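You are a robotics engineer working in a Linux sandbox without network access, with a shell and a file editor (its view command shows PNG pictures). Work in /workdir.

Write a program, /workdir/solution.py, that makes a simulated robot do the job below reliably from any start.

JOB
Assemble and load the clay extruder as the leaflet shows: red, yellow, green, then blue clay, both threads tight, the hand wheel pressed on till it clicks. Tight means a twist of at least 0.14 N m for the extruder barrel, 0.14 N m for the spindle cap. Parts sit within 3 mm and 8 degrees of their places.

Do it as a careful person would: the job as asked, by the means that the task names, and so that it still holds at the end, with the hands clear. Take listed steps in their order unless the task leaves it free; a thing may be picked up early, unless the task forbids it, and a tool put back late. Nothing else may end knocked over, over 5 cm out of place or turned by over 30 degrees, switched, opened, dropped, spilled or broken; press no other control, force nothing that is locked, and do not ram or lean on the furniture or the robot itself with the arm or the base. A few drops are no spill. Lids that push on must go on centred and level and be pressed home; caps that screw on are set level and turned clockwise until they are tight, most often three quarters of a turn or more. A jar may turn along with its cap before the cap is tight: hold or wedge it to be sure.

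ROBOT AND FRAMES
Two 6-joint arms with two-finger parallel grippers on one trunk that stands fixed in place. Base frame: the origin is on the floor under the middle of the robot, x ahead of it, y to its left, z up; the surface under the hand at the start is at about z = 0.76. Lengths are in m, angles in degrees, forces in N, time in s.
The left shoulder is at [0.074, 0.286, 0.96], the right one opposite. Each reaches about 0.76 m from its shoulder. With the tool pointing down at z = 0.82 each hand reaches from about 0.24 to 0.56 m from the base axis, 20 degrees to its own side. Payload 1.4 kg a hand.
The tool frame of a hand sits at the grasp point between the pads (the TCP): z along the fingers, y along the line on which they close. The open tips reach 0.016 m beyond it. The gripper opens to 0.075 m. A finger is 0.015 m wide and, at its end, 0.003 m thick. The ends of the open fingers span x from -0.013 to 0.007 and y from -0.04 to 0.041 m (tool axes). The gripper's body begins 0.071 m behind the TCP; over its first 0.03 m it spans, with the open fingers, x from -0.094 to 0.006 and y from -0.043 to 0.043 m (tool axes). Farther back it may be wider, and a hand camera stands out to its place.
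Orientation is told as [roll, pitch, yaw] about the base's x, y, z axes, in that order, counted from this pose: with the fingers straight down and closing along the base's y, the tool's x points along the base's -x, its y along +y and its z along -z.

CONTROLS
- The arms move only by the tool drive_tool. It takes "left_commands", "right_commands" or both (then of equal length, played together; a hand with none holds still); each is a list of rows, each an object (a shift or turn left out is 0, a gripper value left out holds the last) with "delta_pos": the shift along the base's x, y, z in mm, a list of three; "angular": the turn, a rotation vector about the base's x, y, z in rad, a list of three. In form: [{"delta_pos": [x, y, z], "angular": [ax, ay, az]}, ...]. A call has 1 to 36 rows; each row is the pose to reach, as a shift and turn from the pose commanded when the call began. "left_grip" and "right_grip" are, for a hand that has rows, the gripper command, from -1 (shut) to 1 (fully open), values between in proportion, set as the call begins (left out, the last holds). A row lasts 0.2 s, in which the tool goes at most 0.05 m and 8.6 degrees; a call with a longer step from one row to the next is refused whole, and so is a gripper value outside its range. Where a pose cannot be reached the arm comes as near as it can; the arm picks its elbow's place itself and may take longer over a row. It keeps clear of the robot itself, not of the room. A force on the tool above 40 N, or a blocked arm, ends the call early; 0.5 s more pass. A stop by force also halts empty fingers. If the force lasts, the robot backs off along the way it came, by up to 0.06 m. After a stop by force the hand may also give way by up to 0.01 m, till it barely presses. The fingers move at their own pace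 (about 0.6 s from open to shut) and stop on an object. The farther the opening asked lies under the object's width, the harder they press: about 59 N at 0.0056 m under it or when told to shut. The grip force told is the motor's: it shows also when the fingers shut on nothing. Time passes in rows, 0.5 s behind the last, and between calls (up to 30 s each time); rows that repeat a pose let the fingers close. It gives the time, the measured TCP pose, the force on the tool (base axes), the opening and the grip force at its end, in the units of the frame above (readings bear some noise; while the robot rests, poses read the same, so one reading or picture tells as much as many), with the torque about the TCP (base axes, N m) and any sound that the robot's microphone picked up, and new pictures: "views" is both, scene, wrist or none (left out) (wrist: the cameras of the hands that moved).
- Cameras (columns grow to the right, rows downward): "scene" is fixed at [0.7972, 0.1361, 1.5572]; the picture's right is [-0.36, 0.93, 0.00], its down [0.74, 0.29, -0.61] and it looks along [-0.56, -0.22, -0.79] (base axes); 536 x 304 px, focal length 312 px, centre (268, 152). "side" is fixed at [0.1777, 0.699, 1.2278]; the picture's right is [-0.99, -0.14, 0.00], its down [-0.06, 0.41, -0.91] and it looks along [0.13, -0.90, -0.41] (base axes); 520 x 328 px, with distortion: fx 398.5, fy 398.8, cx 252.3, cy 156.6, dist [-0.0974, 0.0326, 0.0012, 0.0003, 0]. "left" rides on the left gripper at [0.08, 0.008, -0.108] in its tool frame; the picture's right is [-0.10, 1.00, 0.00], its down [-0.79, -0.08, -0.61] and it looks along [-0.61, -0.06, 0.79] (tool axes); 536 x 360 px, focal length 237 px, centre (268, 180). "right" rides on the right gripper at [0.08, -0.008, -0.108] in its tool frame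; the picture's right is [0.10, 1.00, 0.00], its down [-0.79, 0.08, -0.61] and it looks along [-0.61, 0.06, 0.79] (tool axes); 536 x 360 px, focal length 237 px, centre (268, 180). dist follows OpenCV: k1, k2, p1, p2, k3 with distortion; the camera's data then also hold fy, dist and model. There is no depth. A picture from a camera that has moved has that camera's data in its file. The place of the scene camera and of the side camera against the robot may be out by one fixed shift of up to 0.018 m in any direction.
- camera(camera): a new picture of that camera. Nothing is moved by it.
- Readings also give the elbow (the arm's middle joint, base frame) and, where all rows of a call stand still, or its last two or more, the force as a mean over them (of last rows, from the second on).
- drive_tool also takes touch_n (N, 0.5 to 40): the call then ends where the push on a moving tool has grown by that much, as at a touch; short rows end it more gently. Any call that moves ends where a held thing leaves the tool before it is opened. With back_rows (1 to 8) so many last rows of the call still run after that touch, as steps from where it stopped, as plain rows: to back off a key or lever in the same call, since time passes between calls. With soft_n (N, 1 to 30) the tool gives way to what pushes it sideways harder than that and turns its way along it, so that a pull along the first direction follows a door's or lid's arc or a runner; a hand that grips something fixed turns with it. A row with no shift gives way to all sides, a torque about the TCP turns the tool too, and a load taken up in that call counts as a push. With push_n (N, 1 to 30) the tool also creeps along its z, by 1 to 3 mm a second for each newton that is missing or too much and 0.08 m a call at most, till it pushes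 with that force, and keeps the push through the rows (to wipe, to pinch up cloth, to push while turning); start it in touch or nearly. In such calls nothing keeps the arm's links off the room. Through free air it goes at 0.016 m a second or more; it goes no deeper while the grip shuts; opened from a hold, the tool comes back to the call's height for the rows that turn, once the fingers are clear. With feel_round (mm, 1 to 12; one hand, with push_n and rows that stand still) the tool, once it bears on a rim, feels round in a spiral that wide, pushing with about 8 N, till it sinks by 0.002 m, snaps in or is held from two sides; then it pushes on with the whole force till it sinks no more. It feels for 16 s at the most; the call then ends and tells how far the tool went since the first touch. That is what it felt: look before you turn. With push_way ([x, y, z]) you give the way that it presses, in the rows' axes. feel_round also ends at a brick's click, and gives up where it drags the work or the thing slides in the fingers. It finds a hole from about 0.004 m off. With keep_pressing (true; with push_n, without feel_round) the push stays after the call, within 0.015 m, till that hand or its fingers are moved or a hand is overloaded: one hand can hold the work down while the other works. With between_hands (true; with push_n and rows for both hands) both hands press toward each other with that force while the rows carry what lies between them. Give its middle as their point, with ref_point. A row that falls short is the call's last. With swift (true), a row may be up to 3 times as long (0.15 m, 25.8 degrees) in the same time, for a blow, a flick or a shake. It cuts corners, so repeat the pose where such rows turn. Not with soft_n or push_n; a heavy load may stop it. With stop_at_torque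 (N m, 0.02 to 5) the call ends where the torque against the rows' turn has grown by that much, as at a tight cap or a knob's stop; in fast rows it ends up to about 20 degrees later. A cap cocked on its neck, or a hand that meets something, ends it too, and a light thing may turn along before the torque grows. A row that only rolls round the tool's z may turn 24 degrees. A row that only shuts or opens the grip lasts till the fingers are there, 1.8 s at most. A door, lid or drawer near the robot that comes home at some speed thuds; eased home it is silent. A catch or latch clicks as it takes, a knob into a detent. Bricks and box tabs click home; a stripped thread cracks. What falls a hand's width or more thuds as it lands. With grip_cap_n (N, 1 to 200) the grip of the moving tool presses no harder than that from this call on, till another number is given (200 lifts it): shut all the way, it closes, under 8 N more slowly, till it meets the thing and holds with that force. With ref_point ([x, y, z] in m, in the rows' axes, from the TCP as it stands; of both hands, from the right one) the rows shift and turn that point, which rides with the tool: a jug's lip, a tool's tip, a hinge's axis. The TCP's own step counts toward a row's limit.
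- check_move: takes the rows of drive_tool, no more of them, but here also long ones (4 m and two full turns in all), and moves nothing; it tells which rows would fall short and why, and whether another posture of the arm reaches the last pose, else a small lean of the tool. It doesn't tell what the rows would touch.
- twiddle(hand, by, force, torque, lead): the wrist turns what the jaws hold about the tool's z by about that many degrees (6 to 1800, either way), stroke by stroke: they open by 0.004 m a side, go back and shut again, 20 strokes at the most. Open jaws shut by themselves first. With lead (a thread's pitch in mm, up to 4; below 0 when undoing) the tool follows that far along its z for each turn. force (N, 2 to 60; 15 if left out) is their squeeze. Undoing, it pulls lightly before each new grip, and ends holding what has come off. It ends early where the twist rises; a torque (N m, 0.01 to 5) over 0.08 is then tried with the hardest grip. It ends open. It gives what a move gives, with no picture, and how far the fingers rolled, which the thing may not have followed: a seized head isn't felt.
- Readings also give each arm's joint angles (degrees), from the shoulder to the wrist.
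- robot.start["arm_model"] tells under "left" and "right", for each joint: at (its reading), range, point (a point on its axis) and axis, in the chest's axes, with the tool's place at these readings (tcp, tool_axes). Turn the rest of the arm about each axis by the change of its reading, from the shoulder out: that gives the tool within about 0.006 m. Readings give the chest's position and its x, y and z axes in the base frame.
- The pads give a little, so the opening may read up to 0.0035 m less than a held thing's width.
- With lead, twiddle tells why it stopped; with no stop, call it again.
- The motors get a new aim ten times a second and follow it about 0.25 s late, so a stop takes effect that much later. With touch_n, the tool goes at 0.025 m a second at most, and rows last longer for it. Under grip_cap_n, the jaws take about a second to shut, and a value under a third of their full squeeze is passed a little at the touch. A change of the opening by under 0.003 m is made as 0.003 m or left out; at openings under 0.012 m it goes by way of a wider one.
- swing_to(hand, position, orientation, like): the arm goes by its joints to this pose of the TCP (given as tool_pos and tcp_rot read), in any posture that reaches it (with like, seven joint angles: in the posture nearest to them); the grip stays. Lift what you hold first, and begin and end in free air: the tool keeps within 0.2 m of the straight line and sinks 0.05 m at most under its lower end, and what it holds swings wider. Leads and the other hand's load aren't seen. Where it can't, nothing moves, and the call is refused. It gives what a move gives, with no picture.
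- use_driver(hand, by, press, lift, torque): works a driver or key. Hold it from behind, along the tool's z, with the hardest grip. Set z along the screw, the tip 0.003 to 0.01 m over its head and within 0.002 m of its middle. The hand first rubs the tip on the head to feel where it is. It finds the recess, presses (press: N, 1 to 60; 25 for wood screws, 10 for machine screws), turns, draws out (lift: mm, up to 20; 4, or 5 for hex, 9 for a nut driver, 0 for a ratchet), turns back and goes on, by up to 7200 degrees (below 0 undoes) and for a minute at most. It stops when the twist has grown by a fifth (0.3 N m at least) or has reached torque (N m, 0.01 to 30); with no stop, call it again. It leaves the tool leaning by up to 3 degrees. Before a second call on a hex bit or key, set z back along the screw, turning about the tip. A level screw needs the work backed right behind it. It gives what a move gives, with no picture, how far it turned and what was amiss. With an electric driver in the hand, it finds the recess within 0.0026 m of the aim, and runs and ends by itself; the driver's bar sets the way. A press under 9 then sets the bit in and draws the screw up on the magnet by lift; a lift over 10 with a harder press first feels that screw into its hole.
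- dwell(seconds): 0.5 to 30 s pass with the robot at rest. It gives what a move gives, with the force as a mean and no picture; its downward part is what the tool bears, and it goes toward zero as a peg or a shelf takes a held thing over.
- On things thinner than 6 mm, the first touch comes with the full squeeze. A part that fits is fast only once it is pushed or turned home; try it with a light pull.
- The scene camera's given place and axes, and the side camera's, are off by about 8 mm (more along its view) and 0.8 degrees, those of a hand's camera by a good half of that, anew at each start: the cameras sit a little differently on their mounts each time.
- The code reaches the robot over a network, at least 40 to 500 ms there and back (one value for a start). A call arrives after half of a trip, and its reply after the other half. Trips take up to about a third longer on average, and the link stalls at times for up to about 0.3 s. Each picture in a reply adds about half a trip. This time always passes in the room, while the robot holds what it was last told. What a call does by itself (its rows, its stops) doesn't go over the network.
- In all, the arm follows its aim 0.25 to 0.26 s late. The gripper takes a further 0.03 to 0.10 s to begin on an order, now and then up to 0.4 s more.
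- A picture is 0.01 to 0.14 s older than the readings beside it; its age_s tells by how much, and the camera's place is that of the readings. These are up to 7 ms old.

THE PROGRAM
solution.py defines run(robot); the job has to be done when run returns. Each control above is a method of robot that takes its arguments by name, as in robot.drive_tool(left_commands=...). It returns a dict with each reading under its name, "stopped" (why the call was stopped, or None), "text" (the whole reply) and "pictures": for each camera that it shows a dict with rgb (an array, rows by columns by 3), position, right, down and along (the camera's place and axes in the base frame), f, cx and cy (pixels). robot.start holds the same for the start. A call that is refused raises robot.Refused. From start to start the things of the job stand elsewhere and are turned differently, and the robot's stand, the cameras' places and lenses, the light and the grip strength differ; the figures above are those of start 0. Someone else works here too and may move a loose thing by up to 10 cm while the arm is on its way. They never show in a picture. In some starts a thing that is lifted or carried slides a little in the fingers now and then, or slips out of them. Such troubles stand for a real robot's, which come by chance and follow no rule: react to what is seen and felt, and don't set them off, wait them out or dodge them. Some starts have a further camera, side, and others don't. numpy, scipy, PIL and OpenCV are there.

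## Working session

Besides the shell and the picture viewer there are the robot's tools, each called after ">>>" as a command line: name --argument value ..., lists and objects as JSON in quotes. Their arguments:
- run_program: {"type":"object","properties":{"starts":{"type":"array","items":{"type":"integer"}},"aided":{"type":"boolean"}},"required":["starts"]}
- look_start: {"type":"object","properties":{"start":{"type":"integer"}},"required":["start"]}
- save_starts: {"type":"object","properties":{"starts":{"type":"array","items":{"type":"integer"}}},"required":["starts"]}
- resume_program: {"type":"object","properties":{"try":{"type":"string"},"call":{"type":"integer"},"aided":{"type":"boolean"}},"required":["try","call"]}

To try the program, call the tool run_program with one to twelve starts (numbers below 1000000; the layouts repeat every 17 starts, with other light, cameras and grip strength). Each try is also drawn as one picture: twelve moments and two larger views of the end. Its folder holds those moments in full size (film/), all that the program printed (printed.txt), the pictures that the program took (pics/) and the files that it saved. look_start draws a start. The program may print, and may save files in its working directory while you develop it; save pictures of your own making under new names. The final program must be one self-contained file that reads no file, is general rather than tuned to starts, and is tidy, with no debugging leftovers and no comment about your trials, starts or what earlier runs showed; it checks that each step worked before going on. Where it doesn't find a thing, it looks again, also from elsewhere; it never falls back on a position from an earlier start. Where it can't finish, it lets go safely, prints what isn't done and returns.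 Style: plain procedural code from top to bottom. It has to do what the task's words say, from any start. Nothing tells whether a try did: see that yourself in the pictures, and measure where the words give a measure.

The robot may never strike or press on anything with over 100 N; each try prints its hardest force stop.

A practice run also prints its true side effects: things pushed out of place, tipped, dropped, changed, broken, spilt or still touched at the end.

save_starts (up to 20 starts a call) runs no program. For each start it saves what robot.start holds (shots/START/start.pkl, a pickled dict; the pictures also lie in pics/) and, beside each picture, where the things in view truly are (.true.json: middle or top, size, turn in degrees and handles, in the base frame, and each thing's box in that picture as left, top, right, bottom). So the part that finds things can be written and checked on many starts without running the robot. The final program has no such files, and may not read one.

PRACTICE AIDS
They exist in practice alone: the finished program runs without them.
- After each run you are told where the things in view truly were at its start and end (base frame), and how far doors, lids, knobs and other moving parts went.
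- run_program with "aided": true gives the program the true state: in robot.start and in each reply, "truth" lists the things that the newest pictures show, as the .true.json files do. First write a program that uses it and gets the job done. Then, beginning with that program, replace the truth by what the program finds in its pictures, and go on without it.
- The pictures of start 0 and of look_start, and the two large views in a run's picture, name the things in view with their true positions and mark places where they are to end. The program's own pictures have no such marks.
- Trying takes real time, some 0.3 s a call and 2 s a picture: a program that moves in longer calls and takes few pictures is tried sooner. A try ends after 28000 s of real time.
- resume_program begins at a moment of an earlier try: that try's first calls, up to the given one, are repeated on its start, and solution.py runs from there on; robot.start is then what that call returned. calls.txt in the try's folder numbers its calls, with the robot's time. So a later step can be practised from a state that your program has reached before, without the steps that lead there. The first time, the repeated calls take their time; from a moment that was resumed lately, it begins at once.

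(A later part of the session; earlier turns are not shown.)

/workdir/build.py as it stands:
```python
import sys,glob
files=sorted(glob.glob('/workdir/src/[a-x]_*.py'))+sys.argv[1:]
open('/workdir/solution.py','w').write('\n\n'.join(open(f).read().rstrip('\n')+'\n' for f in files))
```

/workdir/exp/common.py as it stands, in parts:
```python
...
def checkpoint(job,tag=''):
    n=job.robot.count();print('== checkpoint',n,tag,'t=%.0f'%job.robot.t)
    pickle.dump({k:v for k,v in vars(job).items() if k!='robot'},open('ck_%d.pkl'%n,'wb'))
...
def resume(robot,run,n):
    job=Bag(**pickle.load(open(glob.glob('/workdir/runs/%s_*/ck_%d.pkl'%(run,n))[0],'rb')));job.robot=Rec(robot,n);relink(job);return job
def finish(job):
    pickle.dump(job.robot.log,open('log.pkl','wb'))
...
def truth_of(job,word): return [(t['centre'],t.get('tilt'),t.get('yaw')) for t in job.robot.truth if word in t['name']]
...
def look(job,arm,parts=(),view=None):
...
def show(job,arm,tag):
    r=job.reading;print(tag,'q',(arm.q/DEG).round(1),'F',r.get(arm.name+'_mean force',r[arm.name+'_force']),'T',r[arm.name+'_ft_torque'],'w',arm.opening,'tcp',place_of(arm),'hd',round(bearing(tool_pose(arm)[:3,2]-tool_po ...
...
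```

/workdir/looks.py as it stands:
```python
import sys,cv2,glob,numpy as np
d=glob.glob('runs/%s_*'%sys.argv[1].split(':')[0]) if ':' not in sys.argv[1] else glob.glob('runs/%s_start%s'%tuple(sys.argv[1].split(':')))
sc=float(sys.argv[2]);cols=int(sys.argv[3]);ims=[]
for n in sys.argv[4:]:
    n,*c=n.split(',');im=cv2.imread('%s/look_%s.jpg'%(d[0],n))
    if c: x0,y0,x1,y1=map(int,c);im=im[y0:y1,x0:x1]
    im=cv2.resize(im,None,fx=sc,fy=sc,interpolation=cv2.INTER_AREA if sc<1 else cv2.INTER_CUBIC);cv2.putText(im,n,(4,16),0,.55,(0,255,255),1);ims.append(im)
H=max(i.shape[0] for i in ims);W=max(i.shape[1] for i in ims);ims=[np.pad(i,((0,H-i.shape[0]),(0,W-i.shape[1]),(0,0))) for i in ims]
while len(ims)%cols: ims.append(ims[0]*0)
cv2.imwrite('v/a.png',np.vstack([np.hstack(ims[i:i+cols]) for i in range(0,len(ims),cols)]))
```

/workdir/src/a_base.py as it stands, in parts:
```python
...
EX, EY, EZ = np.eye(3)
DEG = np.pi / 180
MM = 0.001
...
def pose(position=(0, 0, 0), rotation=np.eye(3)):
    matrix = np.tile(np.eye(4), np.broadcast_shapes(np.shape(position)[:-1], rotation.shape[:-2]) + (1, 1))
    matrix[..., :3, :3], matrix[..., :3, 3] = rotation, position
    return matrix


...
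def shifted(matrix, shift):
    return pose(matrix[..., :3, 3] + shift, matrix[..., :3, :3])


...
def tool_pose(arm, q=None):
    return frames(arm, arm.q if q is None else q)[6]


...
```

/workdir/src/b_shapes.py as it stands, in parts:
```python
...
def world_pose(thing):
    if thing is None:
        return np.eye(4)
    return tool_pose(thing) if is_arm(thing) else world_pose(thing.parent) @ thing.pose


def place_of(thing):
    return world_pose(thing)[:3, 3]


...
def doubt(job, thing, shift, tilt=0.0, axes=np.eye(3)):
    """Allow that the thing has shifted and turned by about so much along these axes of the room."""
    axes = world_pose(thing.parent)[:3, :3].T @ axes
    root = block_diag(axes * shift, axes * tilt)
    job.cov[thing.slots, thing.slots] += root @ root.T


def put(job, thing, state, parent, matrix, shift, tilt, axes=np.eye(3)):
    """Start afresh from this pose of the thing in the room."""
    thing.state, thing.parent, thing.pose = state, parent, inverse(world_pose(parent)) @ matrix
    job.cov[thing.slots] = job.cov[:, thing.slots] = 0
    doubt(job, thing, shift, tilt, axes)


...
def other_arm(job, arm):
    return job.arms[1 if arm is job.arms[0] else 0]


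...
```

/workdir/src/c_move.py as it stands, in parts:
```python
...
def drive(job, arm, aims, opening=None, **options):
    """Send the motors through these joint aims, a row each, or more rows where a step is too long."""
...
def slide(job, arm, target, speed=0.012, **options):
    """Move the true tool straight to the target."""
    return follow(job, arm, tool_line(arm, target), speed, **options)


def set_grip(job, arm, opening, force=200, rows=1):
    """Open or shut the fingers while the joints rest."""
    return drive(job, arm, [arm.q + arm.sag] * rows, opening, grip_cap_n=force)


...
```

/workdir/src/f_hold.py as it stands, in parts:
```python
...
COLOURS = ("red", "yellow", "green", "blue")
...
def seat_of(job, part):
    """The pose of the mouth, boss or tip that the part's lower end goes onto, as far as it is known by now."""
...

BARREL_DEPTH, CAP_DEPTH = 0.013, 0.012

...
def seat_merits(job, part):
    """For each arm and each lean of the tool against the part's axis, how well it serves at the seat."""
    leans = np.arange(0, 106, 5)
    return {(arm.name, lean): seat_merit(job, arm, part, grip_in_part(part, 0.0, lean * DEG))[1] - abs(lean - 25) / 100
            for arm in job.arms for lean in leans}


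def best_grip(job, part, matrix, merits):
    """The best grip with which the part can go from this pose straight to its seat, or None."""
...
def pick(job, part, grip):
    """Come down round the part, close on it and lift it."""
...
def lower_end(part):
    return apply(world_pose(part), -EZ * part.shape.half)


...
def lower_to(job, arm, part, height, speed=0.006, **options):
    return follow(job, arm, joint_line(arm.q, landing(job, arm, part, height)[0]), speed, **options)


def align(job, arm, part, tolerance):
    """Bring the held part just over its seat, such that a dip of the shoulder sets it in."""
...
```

>>> resume_program --try "015_start10" --call 235 --aided true

```text
start 10: the program ran to its end; ended at 542 s after 72 calls; force stops 0; side effects: ext barrel is still touched; picture: runs/016_start10/film.png
truly, at the start (base frame, m): brass die middle [0.332, -0.037, 0.774], turned 174.0 degrees; clay pellet middle [0.436, -0.088, 0.778], turned 75.0 degrees; clay pellet middle [0.342, 0.085, 0.778], turned 78.0 degrees; clay pellet middle [0.303, 0.038, 0.778], turned 2.0 degrees; clay pellet middle [0.335, 0.146, 0.778], turned -7.0 degrees; piston middle [0.362, 0.293, 0.776], turned 60.0 degrees; extruder barrel middle [0.416, 0.244, 0.788], turned 92.0 degrees; spindle cap middle [0.512, -0.156, 0.783], turned 75.0 degrees; hand wheel middle [0.351, -0.278, 0.782], turned -65.0 degrees; extruder board middle [0.42, 0.01, 0.764], turned -90.0 degrees; extruder stand middle [0.47, 0.01, 0.799], turned -90.0 degrees; extruder leaflet middle [0.7, -0.003, 0.893], turned -86.0 degrees
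truly, at the end (base frame, m): brass die middle [0.463, 0.006, 0.829], turned -178.0 degrees; clay pellet middle [0.436, -0.089, 0.778], turned 75.0 degrees; clay pellet middle [0.343, 0.085, 0.778], turned 78.0 degrees; clay pellet middle [0.304, 0.038, 0.778], turned 2.0 degrees; clay pellet middle [0.336, 0.146, 0.778], turned -7.0 degrees; piston middle [0.363, 0.293, 0.776], turned 60.0 degrees; extruder barrel middle [0.462, 0.006, 0.869], turned -162.0 degrees; spindle cap middle [0.514, -0.157, 0.783], turned 60.0 degrees; hand wheel middle [0.351, -0.278, 0.782], turned -65.0 degrees; extruder stand middle [0.462, 0.006, 0.799], turned -100.0 degrees; extruder board middle [0.42, 0.009, 0.764], turned -90.0 degrees; extruder leaflet middle [0.7, -0.003, 0.893], turned -86.0 degrees; burnt clay offcut middle [0.76, -0.29, 0.766], turned -90.0 degrees; kneaded clay lump middle [0.879, -0.02, 0.773]; burnt clay offcut middle [0.74, -0.326, 0.764], turned -38.0 degrees; bead board middle [0.415, 0.038, 0.455], turned -90.0 degrees
.8847] hd -31.2
    [([0.47, 0.008, 0.869], 0, -153.0)] [([0.47, 0.008, 0.799], 0, -91.0)]
s q [ -32.1   23.6   34.7 -123.9  -11.9   -3.6] F [-5.69, 0.14, 6.84] T [0.16, -0.17, 0.59] w 0.0262 tcp [0.4696 0.0073 0.8828] hd -45.5
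    [([0.47, 0.008, 0.869], 0, -153.0)] [([0.47, 0.008, 0.799], 0, -91.0)]
s q [ -27.8   26.1   29.7 -118.2  -28.2  -12.1] F [-7.55, 0.79, 8.16] T [0.37, -0.07, 0.66] w 0.0266 tcp [0.4705 0.0056 0.8825] hd -59.4
    [([0.471, 0.008, 0.869], 0, -153.0)] [([0.471, 0.008, 0.799], 0, -91.0)]
s q [ -24.5   30.1   20.5 -105.5  -44.   -24.4] F [-8.19, 1.72, 7.28] T [0.14, -0.28, 0.5] w 0.0258 tcp [0.4694 0.0034 0.8829] hd -74.6
    [([0.471, 0.008, 0.869], 0, -153.0)] [([0.471, 0.008, 0.799], 0, -91.0)]
== checkpoint 289 stroke 2 t=510
open q [ -24.8   30.    20.4 -105.7  -44.   -24.2] F [-2.8, 0.7, -0.2] T [-0.03, -0.09, 0.02] w 0.0547 tcp [0.4694 0.001  0.8851] hd -74.9
    [([0.471, 0.008, 0.869], 0, -153.0)] [([0.471, 0.008, 0.799], 0, -91.0)]
shut q [-49.1  30.1  17.7 -96.3  50.4  36.5] F [0.56, 0.18, -0.2] T [0.14, 0.0, 0.1] w 0.0266 tcp [0.4667 0.0038 0.8839] hd 9.3
    [([0.471, 0.008, 0.869], 0, -153.0)] [([0.471, 0.008, 0.799], 0, -92.0)]
s q [ -46.    25.8   28.4 -113.    36.7   22.8] F [4.15, -8.37, 1.96] T [0.4, 0.37, 1.01] w 0.0274 tcp [0.4659 0.0048 0.8825] hd -4.4
    [([0.467, 0.007, 0.869], 0, -157.0)] [([0.467, 0.007, 0.799], 0, -95.0)]
s q [ -41.9   23.2   34.7 -122.1   20.1   11.6] F [2.99, -5.96, 3.12] T [0.38, 0.17, 0.33] w 0.0266 tcp [0.4636 0.0041 0.8823] hd -20.0
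    [([0.463, 0.006, 0.869], 0, -160.0)] [([0.463, 0.006, 0.799], 0, -98.0)]
s q [ -37.2   22.8   36.8 -126.2    3.5    3.9] F [6.1, -9.05, 0.31] T [0.32, 0.3, 0.8] w 0.0266 tcp [0.4639 0.0033 0.8822] hd -33.4
    [([0.462, 0.006, 0.869], 0, -161.0)] [([0.462, 0.006, 0.799], 0, -100.0)]
s q [ -32.2   24.2   34.8 -124.5  -14.4   -4.4] F [-5.63, 0.57, 7.17] T [0.27, 0.02, 0.47] w 0.0262 tcp [0.4645 0.0018 0.8802] hd -48.2
    [([0.462, 0.006, 0.869], 0, -162.0)] [([0.462, 0.006, 0.799], 0, -100.0)]
s q [ -28.1   26.7   29.4 -117.9  -30.8  -13.3] F [-6.2, -0.71, 6.99] T [0.4, -0.02, 0.67] w 0.0258 tcp [ 0.4641 -0.0003  0.88  ] hd -62.4
    [([0.462, 0.006, 0.869], 0, -162.0)] [([0.462, 0.006, 0.799], 0, -100.0)]
s q [ -25.1   30.9   19.5 -103.7  -46.7  -26.8] F [-7.88, 0.2, 6.79] T [0.26, -0.25, 0.35] w 0.0255 tcp [ 0.4617 -0.0034  0.8805] hd -78.3
    [([0.462, 0.006, 0.869], 0, -162.0)] [([0.462, 0.006, 0.799], 0, -100.0)]
== checkpoint 307 stroke 3 t=541
```

```bash
cd /workdir && cut -c1-200 runs/016*/printed.txt | paste - - | cut -c1-260 | head -60; cat runs/016*/printed.txt | cut -c1-200 | sed -n 17,55p
```

```text
open q [-22.3  30.6  16.6 -95.3 -50.7 -34.1] F [1.9, -0.5, -0.3] T [0.02, 0.06, -0.02] w 0.0547 tcp [0.4657 0.0148 0.8867] hd -81.9	    [([0.471, 0.008, 0.87], 0, 57.0)] [([0.471, 0.008, 0.799], 0, -91.0)]
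shut q [-49.1  30.   17.3 -95.4  50.6  37. ] F [-0.28, 1.01, -0.25] T [-0.08, 0.01, 0.0] w 0.0266 tcp [0.4671 0.0043 0.8854] hd 9.8	    [([0.471, 0.008, 0.87], 0, 56.0)] [([0.471, 0.008, 0.799], 0, -91.0)]
s q [ -45.7   25.3   28.3 -112.3   35.6   21.7] F [4.77, -4.79, 2.89] T [0.06, 0.35, 0.15] w 0.0266 tcp [0.4662 0.0056 0.8843] hd -5.7	    [([0.47, 0.008, 0.87], 0, 41.0)] [([0.471, 0.008, 0.799], 0, -91.0)]
s q [ -41.2   22.8   34.3 -120.9   19.    11.1] F [3.07, -3.67, 3.39] T [0.02, 0.18, 0.15] w 0.0266 tcp [0.4658 0.0078 0.8838] hd -20.4	    [([0.47, 0.008, 0.87], 0, 26.0)] [([0.471, 0.008, 0.799], 0, -91.0)]
s q [ -35.7   21.9   36.6 -124.     0.9    2. ] F [3.84, -3.83, 2.7] T [0.09, 0.18, 0.14] w 0.0266 tcp [0.4655 0.0104 0.8838] hd -35.3	    [([0.47, 0.008, 0.87], 0, 11.0)] [([0.47, 0.008, 0.799], 0, -91.0)]
s q [ -30.3   23.2   34.4 -121.4  -17.6   -7.1] F [-8.12, 4.38, 8.28] T [0.07, -0.03, 0.12] w 0.0266 tcp [0.4654 0.0125 0.8816] hd -50.5	    [([0.471, 0.008, 0.87], 0, -4.0)] [([0.471, 0.008, 0.799], 0, -91.0)]
s q [ -25.6   25.9   28.6 -113.7  -34.9  -17.8] F [-8.17, 4.01, 8.94] T [0.27, 0.01, 0.15] w 0.0266 tcp [0.4653 0.0146 0.8815] hd -65.6	    [([0.471, 0.008, 0.87], 0, -19.0)] [([0.471, 0.008, 0.799], 0, -91.0)]
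s q [-22.2  31.   17.2 -96.3 -50.4 -33.7] F [-8.83, 3.54, 7.42] T [0.07, -0.31, 0.12] w 0.0266 tcp [0.4662 0.0163 0.8819] hd -81.3	    [([0.471, 0.008, 0.87], 0, -35.0)] [([0.471, 0.008, 0.799], 0, -91.0)]
== checkpoint 253 stroke 0 t=449	open q [-22.4  30.8  17.  -96.3 -50.6 -33.7] F [0.4, 0.4, -0.4] T [0.02, 0.0, -0.06] w 0.0547 tcp [0.4657 0.0141 0.8845] hd -81.8
    [([0.471, 0.008, 0.87], 0, -35.0)] [([0.471, 0.008, 0.799], 0, -91.0)]	shut q [-49.   29.8  17.7 -96.2  50.1  36.2] F [1.45, -1.08, 0.0] T [0.1, 0.01, -0.02] w 0.0266 tcp [0.4674 0.0041 0.8862] hd 9.1
    [([0.471, 0.008, 0.87], 0, -36.0)] [([0.471, 0.008, 0.799], 0, -91.0)]	s q [ -45.6   25.5   28.  -112.2   35.7   21.6] F [3.24, -4.58, 2.22] T [0.01, 0.04, 0.14] w 0.0266 tcp [0.4673 0.0055 0.8849] hd -5.7
    [([0.471, 0.008, 0.87], 0, -51.0)] [([0.471, 0.008, 0.799], 0, -91.0)]	s q [ -41.2   22.8   34.1 -120.8   19.1   10.9] F [3.22, -3.97, 3.58] T [0.05, 0.11, 0.14] w 0.0266 tcp [0.4666 0.0075 0.8847] hd -20.5
    [([0.471, 0.008, 0.87], 0, -65.0)] [([0.471, 0.008, 0.799], 0, -91.0)]	s q [ -35.8   22.    36.4 -124.     1.1    2. ] F [4.01, -3.85, 3.48] T [0.25, 0.36, 0.16] w 0.0266 tcp [0.4661 0.0098 0.8844] hd -35.3
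    [([0.471, 0.008, 0.87], 0, -80.0)] [([0.471, 0.008, 0.799], 0, -91.0)]	s q [ -30.2   23.2   34.3 -121.5  -17.9   -7.3] F [-8.03, 4.12, 8.21] T [0.05, -0.13, 0.13] w 0.0266 tcp [0.4657 0.012  0.8825] hd -50.8
    [([0.471, 0.008, 0.869], 0, -95.0)] [([0.471, 0.008, 0.799], 0, -91.0)]	s q [ -25.5   26.1   28.  -113.1  -35.8  -18.5] F [-8.58, 4.15, 7.12] T [-0.31, -0.33, 0.15] w 0.0266 tcp [0.4654 0.0135 0.8824] hd -66.6
    [([0.471, 0.008, 0.869], 0, -111.0)] [([0.471, 0.008, 0.799], 0, -91.0)]	s q [-22.2  31.1  16.7 -95.9 -50.9 -34.2] F [-8.62, 3.67, 7.49] T [0.14, -0.32, 0.12] w 0.0266 tcp [0.4659 0.015  0.8828] hd -82.0
    [([0.471, 0.008, 0.869], 0, -126.0)] [([0.471, 0.008, 0.799], 0, -91.0)]	== checkpoint 271 stroke 1 t=480
open q [-22.3  31.   16.6 -96.  -51.  -34.1] F [-1.8, 0.3, -0.6] T [-0.02, -0.08, -0.02] w 0.0543 tcp [0.4664 0.014  0.8849] hd -82.3	    [([0.471, 0.008, 0.869], 0, -127.0)] [([0.471, 0.008, 0.799], 0, -91.0)]
shut q [-48.9  29.8  17.5 -95.8  50.   36.4] F [0.89, 0.2, -0.28] T [0.02, 0.03, -0.01] w 0.0266 tcp [0.4674 0.0039 0.8864] hd 9.2	    [([0.471, 0.008, 0.869], 0, -127.0)] [([0.471, 0.008, 0.799], 0, -91.0)]
s q [ -45.6   25.3   28.  -112.    35.5   21.7] F [4.04, -5.8, 2.36] T [0.17, 0.05, 0.28] w 0.0266 tcp [0.4672 0.0055 0.8853] hd -5.7	    [([0.471, 0.008, 0.869], 0, -141.0)] [([0.471, 0.008, 0.799], 0, -91.0)]
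s q [ -41.5   23.    33.9 -120.8   20.7   12.1] F [2.51, -6.92, 3.33] T [0.32, 0.1, 0.97] w 0.0266 tcp [0.4671 0.0076 0.8847] hd -18.7	    [([0.471, 0.008, 0.869], 0, -153.0)] [([0.471, 0.008, 0.799], 0, -91.0)]
s q [ -37.    22.5   36.1 -124.7    5.3    4.7] F [3.89, -7.32, 2.27] T [0.39, 0.25, 1.01] w 0.0274 tcp [0.4684 0.008  0.8847] hd -31.2	    [([0.47, 0.008, 0.869], 0, -153.0)] [([0.47, 0.008, 0.799], 0, -91.0)]
s q [ -32.1   23.6   34.7 -123.9  -11.9   -3.6] F [-5.69, 0.14, 6.84] T [0.16, -0.17, 0.59] w 0.0262 tcp [0.4696 0.0073 0.8828] hd -45.5	    [([0.47, 0.008, 0.869], 0, -153.0)] [([0.47, 0.008, 0.799], 0, -91.0)]
s q [ -27.8   26.1   29.7 -118.2  -28.2  -12.1] F [-7.55, 0.79, 8.16] T [0.37, -0.07, 0.66] w 0.0266 tcp [0.4705 0.0056 0.8825] hd -59.4	    [([0.471, 0.008, 0.869], 0, -153.0)] [([0.471, 0.008, 0.799], 0, -91.0)]
s q [ -24.5   30.1   20.5 -105.5  -44.   -24.4] F [-8.19, 1.72, 7.28] T [0.14, -0.28, 0.5] w 0.0258 tcp [0.4694 0.0034 0.8829] hd -74.6	    [([0.471, 0.008, 0.869], 0, -153.0)] [([0.471, 0.008, 0.799], 0, -91.0)]
== checkpoint 289 stroke 2 t=510	open q [ -24.8   30.    20.4 -105.7  -44.   -24.2] F [-2.8, 0.7, -0.2] T [-0.03, -0.09, 0.02] w 0.0547 tcp [0.4694 0.001  0.8851] hd -74.9
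    [([0.471, 0.008, 0.869], 0, -153.0)] [([0.471, 0.008, 0.799], 0, -91.0)]	shut q [-49.1  30.1  17.7 -96.3  50.4  36.5] F [0.56, 0.18, -0.2] T [0.14, 0.0, 0.1] w 0.0266 tcp [0.4667 0.0038 0.8839] hd 9.3
    [([0.471, 0.008, 0.869], 0, -153.0)] [([0.471, 0.008, 0.799], 0, -92.0)]	s q [ -46.    25.8   28.4 -113.    36.7   22.8] F [4.15, -8.37, 1.96] T [0.4, 0.37, 1.01] w 0.0274 tcp [0.4659 0.0048 0.8825] hd -4.4
    [([0.467, 0.007, 0.869], 0, -157.0)] [([0.467, 0.007, 0.799], 0, -95.0)]	s q [ -41.9   23.2   34.7 -122.1   20.1   11.6] F [2.99, -5.96, 3.12] T [0.38, 0.17, 0.33] w 0.0266 tcp [0.4636 0.0041 0.8823] hd -20.0
    [([0.463, 0.006, 0.869], 0, -160.0)] [([0.463, 0.006, 0.799], 0, -98.0)]	s q [ -37.2   22.8   36.8 -126.2    3.5    3.9] F [6.1, -9.05, 0.31] T [0.32, 0.3, 0.8] w 0.0266 tcp [0.4639 0.0033 0.8822] hd -33.4
    [([0.462, 0.006, 0.869], 0, -161.0)] [([0.462, 0.006, 0.799], 0, -100.0)]	s q [ -32.2   24.2   34.8 -124.5  -14.4   -4.4] F [-5.63, 0.57, 7.17] T [0.27, 0.02, 0.47] w 0.0262 tcp [0.4645 0.0018 0.8802] hd -48.2
    [([0.462, 0.006, 0.869], 0, -162.0)] [([0.462, 0.006, 0.799], 0, -100.0)]	s q [ -28.1   26.7   29.4 -117.9  -30.8  -13.3] F [-6.2, -0.71, 6.99] T [0.4, -0.02, 0.67] w 0.0258 tcp [ 0.4641 -0.0003  0.88  ] hd -62.4
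    [([0.462, 0.006, 0.869], 0, -162.0)] [([0.462, 0.006, 0.799], 0, -100.0)]	s q [ -25.1   30.9   19.5 -103.7  -46.7  -26.8] F [-7.88, 0.2, 6.79] T [0.26, -0.25, 0.35] w 0.0255 tcp [ 0.4617 -0.0034  0.8805] hd -78.3
    [([0.462, 0.006, 0.869], 0, -162.0)] [([0.462, 0.006, 0.799], 0, -100.0)]	== checkpoint 307 stroke 3 t=541
== checkpoint 253 stroke 0 t=449
open q [-22.4  30.8  17.  -96.3 -50.6 -33.7] F [0.4, 0.4, -0.4] T [0.02, 0.0, -0.06] w 0.0547 tcp [0.4657 0.0141 0.8845] hd -81.8
    [([0.471, 0.008, 0.87], 0, -35.0)] [([0.471, 0.008, 0.799], 0, -91.0)]
shut q [-49.   29.8  17.7 -96.2  50.1  36.2] F [1.45, -1.08, 0.0] T [0.1, 0.01, -0.02] w 0.0266 tcp [0.4674 0.0041 0.8862] hd 9.1
    [([0.471, 0.008, 0.87], 0, -36.0)] [([0.471, 0.008, 0.799], 0, -91.0)]
s q [ -45.6   25.5   28.  -112.2   35.7   21.6] F [3.24, -4.58, 2.22] T [0.01, 0.04, 0.14] w 0.0266 tcp [0.4673 0.0055 0.8849] hd -5.7
    [([0.471, 0.008, 0.87], 0, -51.0)] [([0.471, 0.008, 0.799], 0, -91.0)]
s q [ -41.2   22.8   34.1 -120.8   19.1   10.9] F [3.22, -3.97, 3.58] T [0.05, 0.11, 0.14] w 0.0266 tcp [0.4666 0.0075 0.8847] hd -20.5
    [([0.471, 0.008, 0.87], 0, -65.0)] [([0.471, 0.008, 0.799], 0, -91.0)]
s q [ -35.8   22.    36.4 -124.     1.1    2. ] F [4.01, -3.85, 3.48] T [0.25, 0.36, 0.16] w 0.0266 tcp [0.4661 0.0098 0.8844] hd -35.3
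    [([0.471, 0.008, 0.87], 0, -80.0)] [([0.471, 0.008, 0.799], 0, -91.0)]
s q [ -30.2   23.2   34.3 -121.5  -17.9   -7.3] F [-8.03, 4.12, 8.21] T [0.05, -0.13, 0.13] w 0.0266 tcp [0.4657 0.012  0.8825] hd -50.8
    [([0.471, 0.008, 0.869], 0, -95.0)] [([0.471, 0.008, 0.799], 0, -91.0)]
s q [ -25.5   26.1   28.  -113.1  -35.8  -18.5] F [-8.58, 4.15, 7.12] T [-0.31, -0.33, 0.15] w 0.0266 tcp [0.4654 0.0135 0.8824] hd -66.6
    [([0.471, 0.008, 0.869], 0, -111.0)] [([0.471, 0.008, 0.799], 0, -91.0)]
s q [-22.2  31.1  16.7 -95.9 -50.9 -34.2] F [-8.62, 3.67, 7.49] T [0.14, -0.32, 0.12] w 0.0266 tcp [0.4659 0.015  0.8828] hd -82.0
    [([0.471, 0.008, 0.869], 0, -126.0)] [([0.471, 0.008, 0.799], 0, -91.0)]
== checkpoint 271 stroke 1 t=480
open q [-22.3  31.   16.6 -96.  -51.  -34.1] F [-1.8, 0.3, -0.6] T [-0.02, -0.08, -0.02] w 0.0543 tcp [0.4664 0.014  0.8849] hd -82.3
    [([0.471, 0.008, 0.869], 0, -127.0)] [([0.471, 0.008, 0.799], 0, -91.0)]
shut q [-48.9  29.8  17.5 -95.8  50.   36.4] F [0.89, 0.2, -0.28] T [0.02, 0.03, -0.01] w 0.0266 tcp [0.4674 0.0039 0.8864] hd 9.2
    [([0.471, 0.008, 0.869], 0, -127.0)] [([0.471, 0.008, 0.799], 0, -91.0)]
s q [ -45.6   25.3   28.  -112.    35.5   21.7] F [4.04, -5.8, 2.36] T [0.17, 0.05, 0.28] w 0.0266 tcp [0.4672 0.0055 0.8853] hd -5.7
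    [([0.471, 0.008, 0.869], 0, -141.0)] [([0.471, 0.008, 0.799], 0, -91.0)]
s q [ -41.5   23.    33.9 -120.8   20.7   12.1] F [2.51, -6.92, 3.33] T [0.32, 0.1, 0.97] w 0.0266 tcp [0.4671 0.0076 0.8847] hd -18.7
    [([0.471, 0.008, 0.869], 0, -153.0)] [([0.471, 0.008, 0.799], 0, -91.0)]
s q [ -37.    22.5   36.1 -124.7    5.3    4.7] F [3.89, -7.32, 2.27] T [0.39, 0.25, 1.01] w 0.0274 tcp [0.4684 0.008  0.8847] hd -31.2
    [([0.47, 0.008, 0.869], 0, -153.0)] [([0.47, 0.008, 0.799], 0, -91.0)]
s q [ -32.1   23.6   34.7 -123.9  -11.9   -3.6] F [-5.69, 0.14, 6.84] T [0.16, -0.17, 0.59] w 0.0262 tcp [0.4696 0.0073 0.8828] hd -45.5
    [([0.47, 0.008, 0.869], 0, -153.0)] [([0.47, 0.008, 0.799], 0, -91.0)]
s q [ -27.8   26.1   29.7 -118.2  -28.2  -12.1] F [-7.55, 0.79, 8.16] T [0.37, -0.07, 0.66] w 0.0266 tcp [0.4705 0.0056 0.8825] hd -59.4
    [([0.471, 0.008, 0.869], 0, -153.0)] [([0.471, 0.008, 0.799], 0, -91.0)]
s q [ -24.5   30.1   20.5 -105.5  -44.   -24.4] F [-8.19, 1.72, 7.28] T [0.14, -0.28, 0.5] w 0.0258 tcp [0.4694 0.0034 0.8829] hd -74.6
    [([0.471, 0.008, 0.869], 0, -153.0)] [([0.471, 0.008, 0.799], 0, -91.0)]
== checkpoint 289 stroke 2 t=510
open q [ -24.8   30.    20.4 -105.7  -44.   -24.2] F [-2.8, 0.7, -0.2] T [-0.03, -0.09, 0.02] w 0.0547 tcp [0.4694 0.001  0.8851] hd -74.9
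    [([0.471, 0.008, 0.869], 0, -153.0)] [([0.471, 0.008, 0.799], 0, -91.0)]
shut q [-49.1  30.1  17.7 -96.3  50.4  36.5] F [0.56, 0.18, -0.2] T [0.14, 0.0, 0.1] w 0.0266 tcp [0.4667 0.0038 0.8839] hd 9.3
    [([0.471, 0.008, 0.869], 0, -153.0)] [([0.471, 0.008, 0.799], 0, -92.0)]
```

```bash
cd /workdir && sed -i 's/BARREL_DEPTH, CAP_DEPTH = 0.013, 0.012/BARREL_DEPTH, CAP_DEPTH = 0.014, 0.012/' src/f_hold.py && cat > exp/e9.py <<'EOF'
def drop_in(job,part,height):
    t=time.process_time()
    g=best_grip(job,part,world_pose(part),seat_merits(job,part));print(g.arm.name,g.lean/DEG,g.q/DEG,g.merit,time.process_time()-t);arm=g.arm;o=other_arm(job,arm)
    pick(job,part,g);print('width',g.arm.opening,job.reading[arm.name+'_grasp_force']);checkpoint(job,'picked')
    align(job,g.arm,part,.7*MM);print([t for t in job.robot.truth if t['centre'][2]>.9 and 'leaflet' not in t['name']],truth_of(job,'barrel'),place_of(part));checkpoint(job,'aligned');show(job,arm,'aligned')
    r=lower_to(job,g.arm,part,seat_of(job,part)[2,3]-part.bare+1*MM,free=False);show(job,arm,'low');print(lower_end(part))
    look(job,o,[part]);print([t['centre'] for t in job.robot.truth if t['centre'][2]>.83 and 'leaflet' not in t['name']])
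    set_grip(job,g.arm,part.width+.014,rows=3);g.arm.held=None
    put(job,part,'fitted',job.stand,world_pose(job.stand)@pose(EZ*height),np.array([.7,.7,1.5])*MM,np.ones(3)*DEG)
    slide(job,g.arm,shifted(tool_pose(g.arm),EZ*.04),.02);look(job,o,[part]);print([(t['name'],t['centre'],t.get('tilt')) for t in job.robot.truth if t['centre'][2]>.83 and 'leaflet' not in t['name']]);checkpoint(job,part.name+' in')
def run(robot):
    job=resume(robot,'016',289);L,R=job.arms;arm=L;o=R;part=job.barrel
    try:
        drive(job,arm,[arm.q+arm.sag]);set_grip(job,arm,.06,200,2);arm.held=None
        doubt(job,job.stand,np.array([2,2,0])*MM,np.array([0,0,2])*DEG)
        put(job,part,'fitted',job.stand,world_pose(job.stand)@pose(EZ*.1),np.ones(3)*.2*MM,np.zeros(3))
        T=tool_pose(arm);slide(job,arm,shifted(T,-T[:3,2]*.06),.02);look(job,arm);checkpoint(job,'barrel on')
        for i,c in enumerate(COLOURS[:2]):
            drop_in(job,getattr(job,c),.0655+.009+.018*i)
    except Exception: traceback.print_exc(file=__import__('sys').stdout)
    finish(job)
EOF
python build.py exp/common.py exp/e9.py
```

```text
(no output)
```

>>> resume_program --try "016_start10" --call 289 --aided true

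```text
start 10: the program ran to its end; ended at 596 s after 55 calls; force stops 0; side effects: none; picture: runs/017_start10/film.png
truly, at the start (base frame, m): brass die middle [0.332, -0.037, 0.774], turned 174.0 degrees; clay pellet middle [0.436, -0.088, 0.778], turned 75.0 degrees; clay pellet middle [0.342, 0.085, 0.778], turned 78.0 degrees; clay pellet middle [0.303, 0.038, 0.778], turned 2.0 degrees; clay pellet middle [0.335, 0.146, 0.778], turned -7.0 degrees; piston middle [0.362, 0.293, 0.776], turned 60.0 degrees; extruder barrel middle [0.416, 0.244, 0.788], turned 92.0 degrees; spindle cap middle [0.512, -0.156, 0.783], turned 75.0 degrees; hand wheel middle [0.351, -0.278, 0.782], turned -65.0 degrees; extruder board middle [0.42, 0.01, 0.764], turned -90.0 degrees; extruder stand middle [0.47, 0.01, 0.799], turned -90.0 degrees; extruder leaflet middle [0.7, -0.003, 0.893], turned -86.0 degrees
truly, at the end (base frame, m): brass die middle [0.471, 0.008, 0.829], turned -170.0 degrees; clay pellet middle [0.47, 0.008, 0.844], turned 45.0 degrees; clay pellet middle [0.47, 0.008, 0.862], turned 109.0 degrees; clay pellet middle [0.304, 0.037, 0.778], turned 2.0 degrees; clay pellet middle [0.336, 0.145, 0.778], turned -7.0 degrees; piston middle [0.363, 0.292, 0.776], turned 60.0 degrees; extruder barrel middle [0.471, 0.008, 0.869], turned -153.0 degrees; spindle cap middle [0.514, -0.157, 0.783], turned 60.0 degrees; hand wheel middle [0.351, -0.279, 0.782], turned -65.0 degrees; extruder stand middle [0.471, 0.008, 0.799], turned -91.0 degrees; extruder board middle [0.421, 0.009, 0.764], turned -90.0 degrees; extruder leaflet middle [0.7, -0.003, 0.893], turned -86.0 degrees; burnt clay offcut middle [0.76, -0.29, 0.766],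 turned -90.0 degrees; burnt clay offcut middle [0.74, -0.326, 0.764], turned -38.0 degrees; burnt clay offcut middle [0.76, -0.36, 0.766], turned 10.0 degrees; acrylic hand roller middle [0.858, -0.23, 0.772], turned -86.0 degrees
0)]
== checkpoint 319 red in t=554
left 29.999999999999996 [-37.9239  17.5912  44.3199 -92.5785   0.4482   1.4532] 2.9434955388377277 0.289240403
  look 321 left {'mat': 0.91, 'stand': 0.89, 'barrel': 0.72, 'yellow': 0.91} [-1.6  1.3  0.3  0.   0.1 -0.2] [array([-1.4,  1.2,  0. ])] 0.1s
  look 323 left {'mat': 0.88, 'stand': 0.88, 'barrel': 0.75, 'yellow': 0.87} [-1.3  0.3  0.4  0.   0.1 -0.1] [array([ 0. , -0.1, -0.1])] 0.1s
width 0.0186 6.2
== checkpoint 326 picked t=566
  look 330 left {'mat': 0.94, 'stand': 0.59, 'barrel': 0.62, 'yellow': 0.89} [ 1.6  0.3 -0.9 -0.1 -0.1  0.1] [array([ 2.2,  0.2, -0.4])] 0.1s
  look 331 right {'mat': 0.91, 'stand': 0.8, 'barrel': 0.63, 'yellow': 0.46} [ 0.9  1.  -1.7  0.1  0.1 -0.2] [array([-1.1,  0.8,  1. ])] 1.2s
align yellow 35.94 [-0.02 -0.99  0.  ] 0.53
  look 335 left {'mat': 0.92, 'stand': 0.56, 'barrel': 0.65, 'yellow': 0.86} [ 0.6  0.1 -0.5 -0.  -0.   0.1] [array([ 0.7,  0.2, -0.4])] 0.1s
  look 336 right {'mat': 0.93, 'stand': 0.78, 'barrel': 0.64, 'yellow': 0.45} [-0.   0.1  0.1 -0.  -0.  -0. ] [array([ 0.1, -0. , -0. ])] 1.0s
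align yellow 8.55 [-1.03  0.06  0.  ] 0.8
  look 338 left {'mat': 0.94, 'stand': 0.63, 'barrel': 0.66, 'yellow': 0.86} [ 0.3 -0.  -0.3 -0.   0.  -0. ] [array([ 0.1, -0. , -0.3])] 0.1s
  look 339 right {'mat': 0.92, 'stand': 0.77, 'barrel': 0.63, 'yellow': 0.46} [ 0.   0.  -0.1 -0.   0.  -0. ] [array([0. , 0. , 0.1])] 1.0s
align yellow 8.17 [-0.29 -0.25 -0.  ] 1.53
[{'name': 'clay pellet', 'centre': [0.473, 0.007, 0.939], 'size': [0.019, 0.019, 0.018], 'yaw': 83.0, 'tilt': 1, 'foot_top_z': [0.93, 0.949]}] [([0.471, 0.008, 0.869], 0, -153.0)] [0.4717 0.0077 0.9411]
== checkpoint 339 aligned t=587
aligned q [-35.5  32.5 -18.8 -45.6   0.1   1.3] F [-2.1, 1.9, -1.3] T [-0.02, 0.0, -0.01] w 0.0186 tcp [0.4675 0.0107 0.9535] hd -35.2
low q [-35.4  33.4 -18.5 -45.7  -0.1   1.2] F [0.7, 0.0, 2.1] T [-0.07, 0.01, 0.0] w 0.0186 tcp [0.4668 0.0114 0.9447] hd -35.3
[0.4706 0.0086 0.9233]
  look 341 right {'mat': 0.94, 'stand': 0.79, 'barrel': 0.63, 'yellow': 0.48} [ 0.  -0.   0.2 -0.  -0.  -0. ] [array([ 0.3, -0. ,  0.4])] 1.0s
[[0.471, 0.007, 0.844], [0.472, 0.007, 0.93], [0.471, 0.008, 0.869]]
  look 344 right {'mat': 0.91, 'stand': 0.79, 'barrel': 0.66, 'yellow': 0.88} [ 0.3 -0.   0.2  0.  -0.  -0. ] [array([-0.5,  0.2,  1.4])] 0.1s
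[('clay pellet', [0.47, 0.008, 0.844], 0), ('clay pellet', [0.47, 0.008, 0.862], 0), ('extruder barrel', [0.471, 0.008, 0.869], 0)]
== checkpoint 344 yellow in t=596
```

```bash
cd /workdir && cut -c1-220 runs/017*/printed.txt | head -34; python looks.py 017 0.6 3 310 314 316 319 339 344
```

```text
  look 293 left {'mat': 0.74, 'stand': 0.65, 'barrel': 0.68} [ 0.2  0.  -1.7 -0.5  0.4  0.4] [] 0.1s
== checkpoint 293 barrel on t=515
right 35.0 [ 22.7044  35.3337  17.1032 -74.7853  25.1777  41.8151] 2.7208088717088046 0.28728730199999997
  look 295 right {'mat': 0.86, 'stand': 0.75, 'barrel': 0.59, 'red': 0.88} [ 0.1 -0.  -0.  -0.1 -0.1  0.1] [array([-0.5, -1.5,  0.1])] 0.1s
  look 297 right {'mat': 0.74, 'stand': 0.85, 'barrel': 0.71, 'red': 0.88} [-0.6  0.6 -0.2 -0.1  0.2  0.1] [array([0. , 0. , 0.1])] 0.1s
width 0.0186 6.8
== checkpoint 300 picked t=528
  look 303 right {'mat': 0.89, 'stand': 0.27, 'barrel': 0.6, 'red': 0.84} [ 0.9  1.4 -1.6 -0.1 -0.3  0. ] [array([ 2.1,  2. , -1.4])] 0.2s
  look 304 left {'mat': 0.75, 'stand': 0.85, 'barrel': 0.66, 'red': 0.59} [ 0.1  0.5 -0.2 -0.   0.  -0.1] [array([ 0.9,  0.4, -0.1])] 0.1s
align red 34.1 [-3.4  -3.67  0.  ] 0.7
  look 313 right {'mat': 0.86, 'stand': 0.39, 'barrel': 0.63, 'red': 0.87} [ 0.3  0.5 -0.6  0.  -0.  -0. ] [array([ 0.3,  0.4, -0.5])] 1.1s
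  look 314 left {'mat': 0.8, 'stand': 0.85, 'barrel': 0.63, 'red': 0.44} [ 0.2  0.4  0.3 -0.  -0.  -0. ] [array([0.1, 0.1, 0. ])] 1.1s
align red 11.21 [-0.66  0.07  0.  ] 2.06
[{'name': 'clay pellet', 'centre': [0.472, 0.009, 0.943], 'size': [0.019, 0.019, 0.018], 'yaw': 46.0, 'tilt': 1, 'foot_top_z': [0.934, 0.952]}] [([0.471, 0.008, 0.869], 0, -153.0)] [0.4715 0.0091 0.944 ]
== checkpoint 314 aligned t=545
aligned q [ 35.   35.6 -23.1 -43.4   2.    4.4] F [1.2, 0.4, 0.8] T [0.01, 0.06, 0.05] w 0.0186 tcp [0.4657 0.005  0.9584] hd 36.9
low q [ 35.1  37.4 -23.4 -43.2   1.8   4.3] F [-0.5, 0.0, -0.4] T [0.0, 0.0, 0.04] w 0.0186 tcp [0.4655 0.0052 0.9438] hd 36.8
[0.4707 0.0086 0.9202]
  look 316 left {'mat': 0.83, 'stand': 0.85, 'barrel': 0.63, 'red': 0.76} [ 0.1  0.3  0.2 -0.  -0.  -0. ] [array([0.2, 0. , 1. ])] 0.1s
[[0.471, 0.008, 0.928], [0.471, 0.008, 0.869]]
  look 319 left {'mat': 0.86, 'stand': 0.83, 'barrel': 0.65, 'red': 0.88} [ 0.2  0.3  0.1  0.  -0.  -0. ] [array([-0. , -0.1,  1.3])] 0.1s
[('clay pellet', [0.471, 0.007, 0.844], 0), ('extruder barrel', [0.471, 0.008, 0.869], 0)]
== checkpoint 319 red in t=554
left 29.999999999999996 [-37.9239  17.5912  44.3199 -92.5785   0.4482   1.4532] 2.9434955388377277 0.289240403
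  look 321 left {'mat': 0.91, 'stand': 0.89, 'barrel': 0.72, 'yellow': 0.91} [-1.6  1.3  0.3  0.   0.1 -0.2] [array([-1.4,  1.2,  0. ])] 0.1s
  look 323 left {'mat': 0.88, 'stand': 0.88, 'barrel': 0.75, 'yellow': 0.87} [-1.3  0.3  0.4  0.   0.1 -0.1] [array([ 0. , -0.1, -0.1])] 0.1s
width 0.0186 6.2
== checkpoint 326 picked t=566
  look 330 left {'mat': 0.94, 'stand': 0.59, 'barrel': 0.62, 'yellow': 0.89} [ 1.6  0.3 -0.9 -0.1 -0.1  0.1] [array([ 2.2,  0.2, -0.4])] 0.1s
  look 331 right {'mat': 0.91, 'stand': 0.8, 'barrel': 0.63, 'yellow': 0.46} [ 0.9  1.  -1.7  0.1  0.1 -0.2] [array([-1.1,  0.8,  1. ])] 1.2s
align yellow 35.94 [-0.02 -0.99  0.  ] 0.53
  look 335 left {'mat': 0.92, 'stand': 0.56, 'barrel': 0.65, 'yellow': 0.86} [ 0.6  0.1 -0.5 -0.  -0.   0.1] [array([ 0.7,  0.2, -0.4])] 0.1s
  look 336 right {'mat': 0.93, 'stand': 0.78, 'barrel': 0.64, 'yellow': 0.45} [-0.   0.1  0.1 -0.  -0.  -0. ] [array([ 0.1, -0. , -0. ])] 1.0s
align yellow 8.55 [-1.03  0.06  0.  ] 0.8[ WARN:0@0.011] global loadsave.cpp:275 findDecoder imread_('runs/017_start10/look_310.jpg'): can't open/read file: check file path/integrity
Traceback (most recent call last):
  File "/workdir/looks.py", line 7, in <module>
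    im=cv2.resize(im,None,fx=sc,fy=sc,interpolation=cv2.INTER_AREA if sc<1 else cv2.INTER_CUBIC);cv2.putText(im,n,(4,16),0,.55,(0,255,255),1);ims.append(im)
cv2.error: OpenCV(4.12.0) /io/opencv/modules/imgproc/src/resize.cpp:4208: error: (-215:Assertion failed) !ssize.empty() in function 'resize'
```

View /workdir/v/a.png

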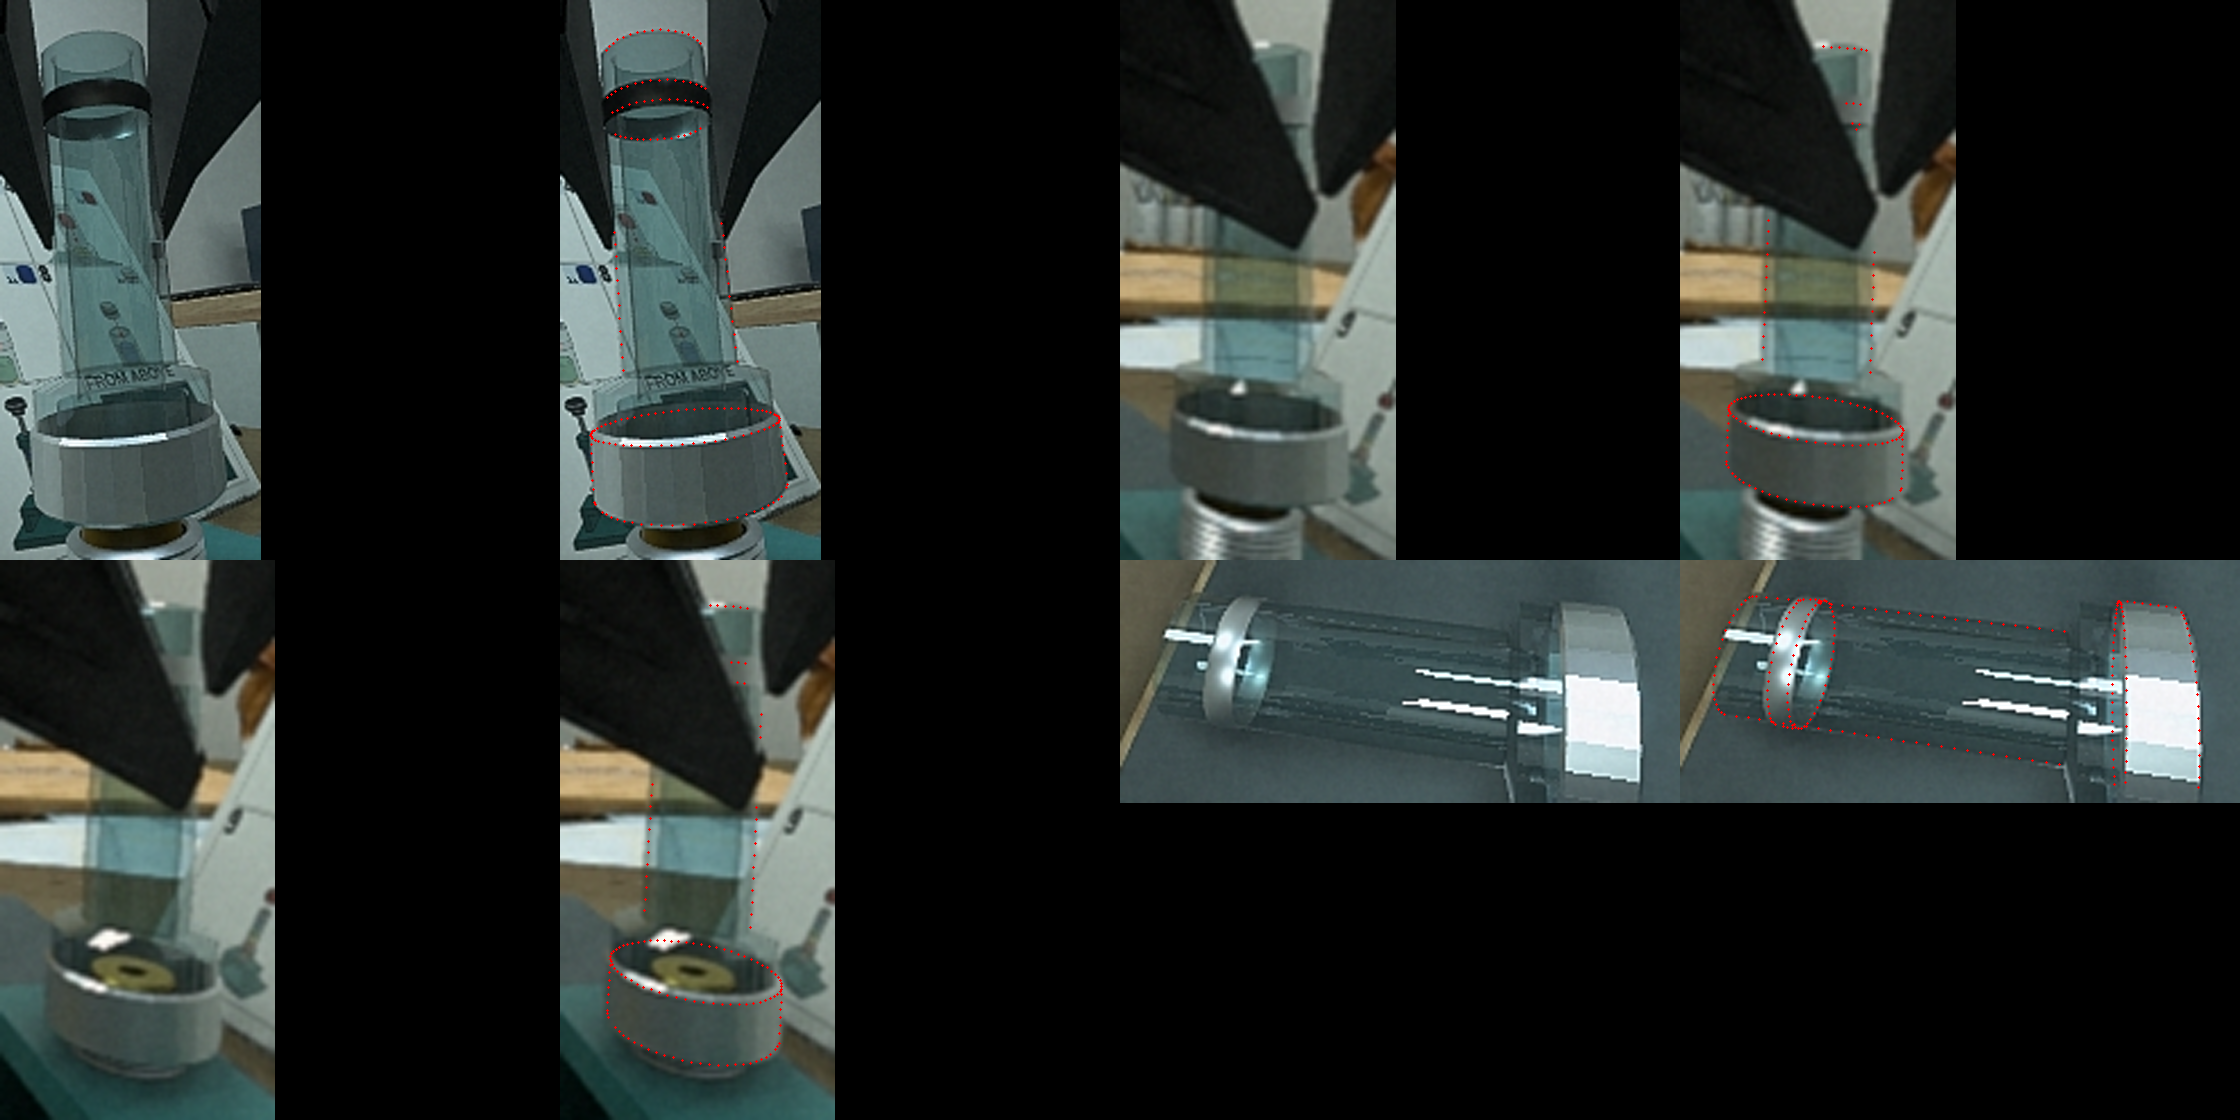

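```bash
cd /workdir && python looks.py 017 0.6 3 303 314 316 319 338 339
```

```text
(no output)
```

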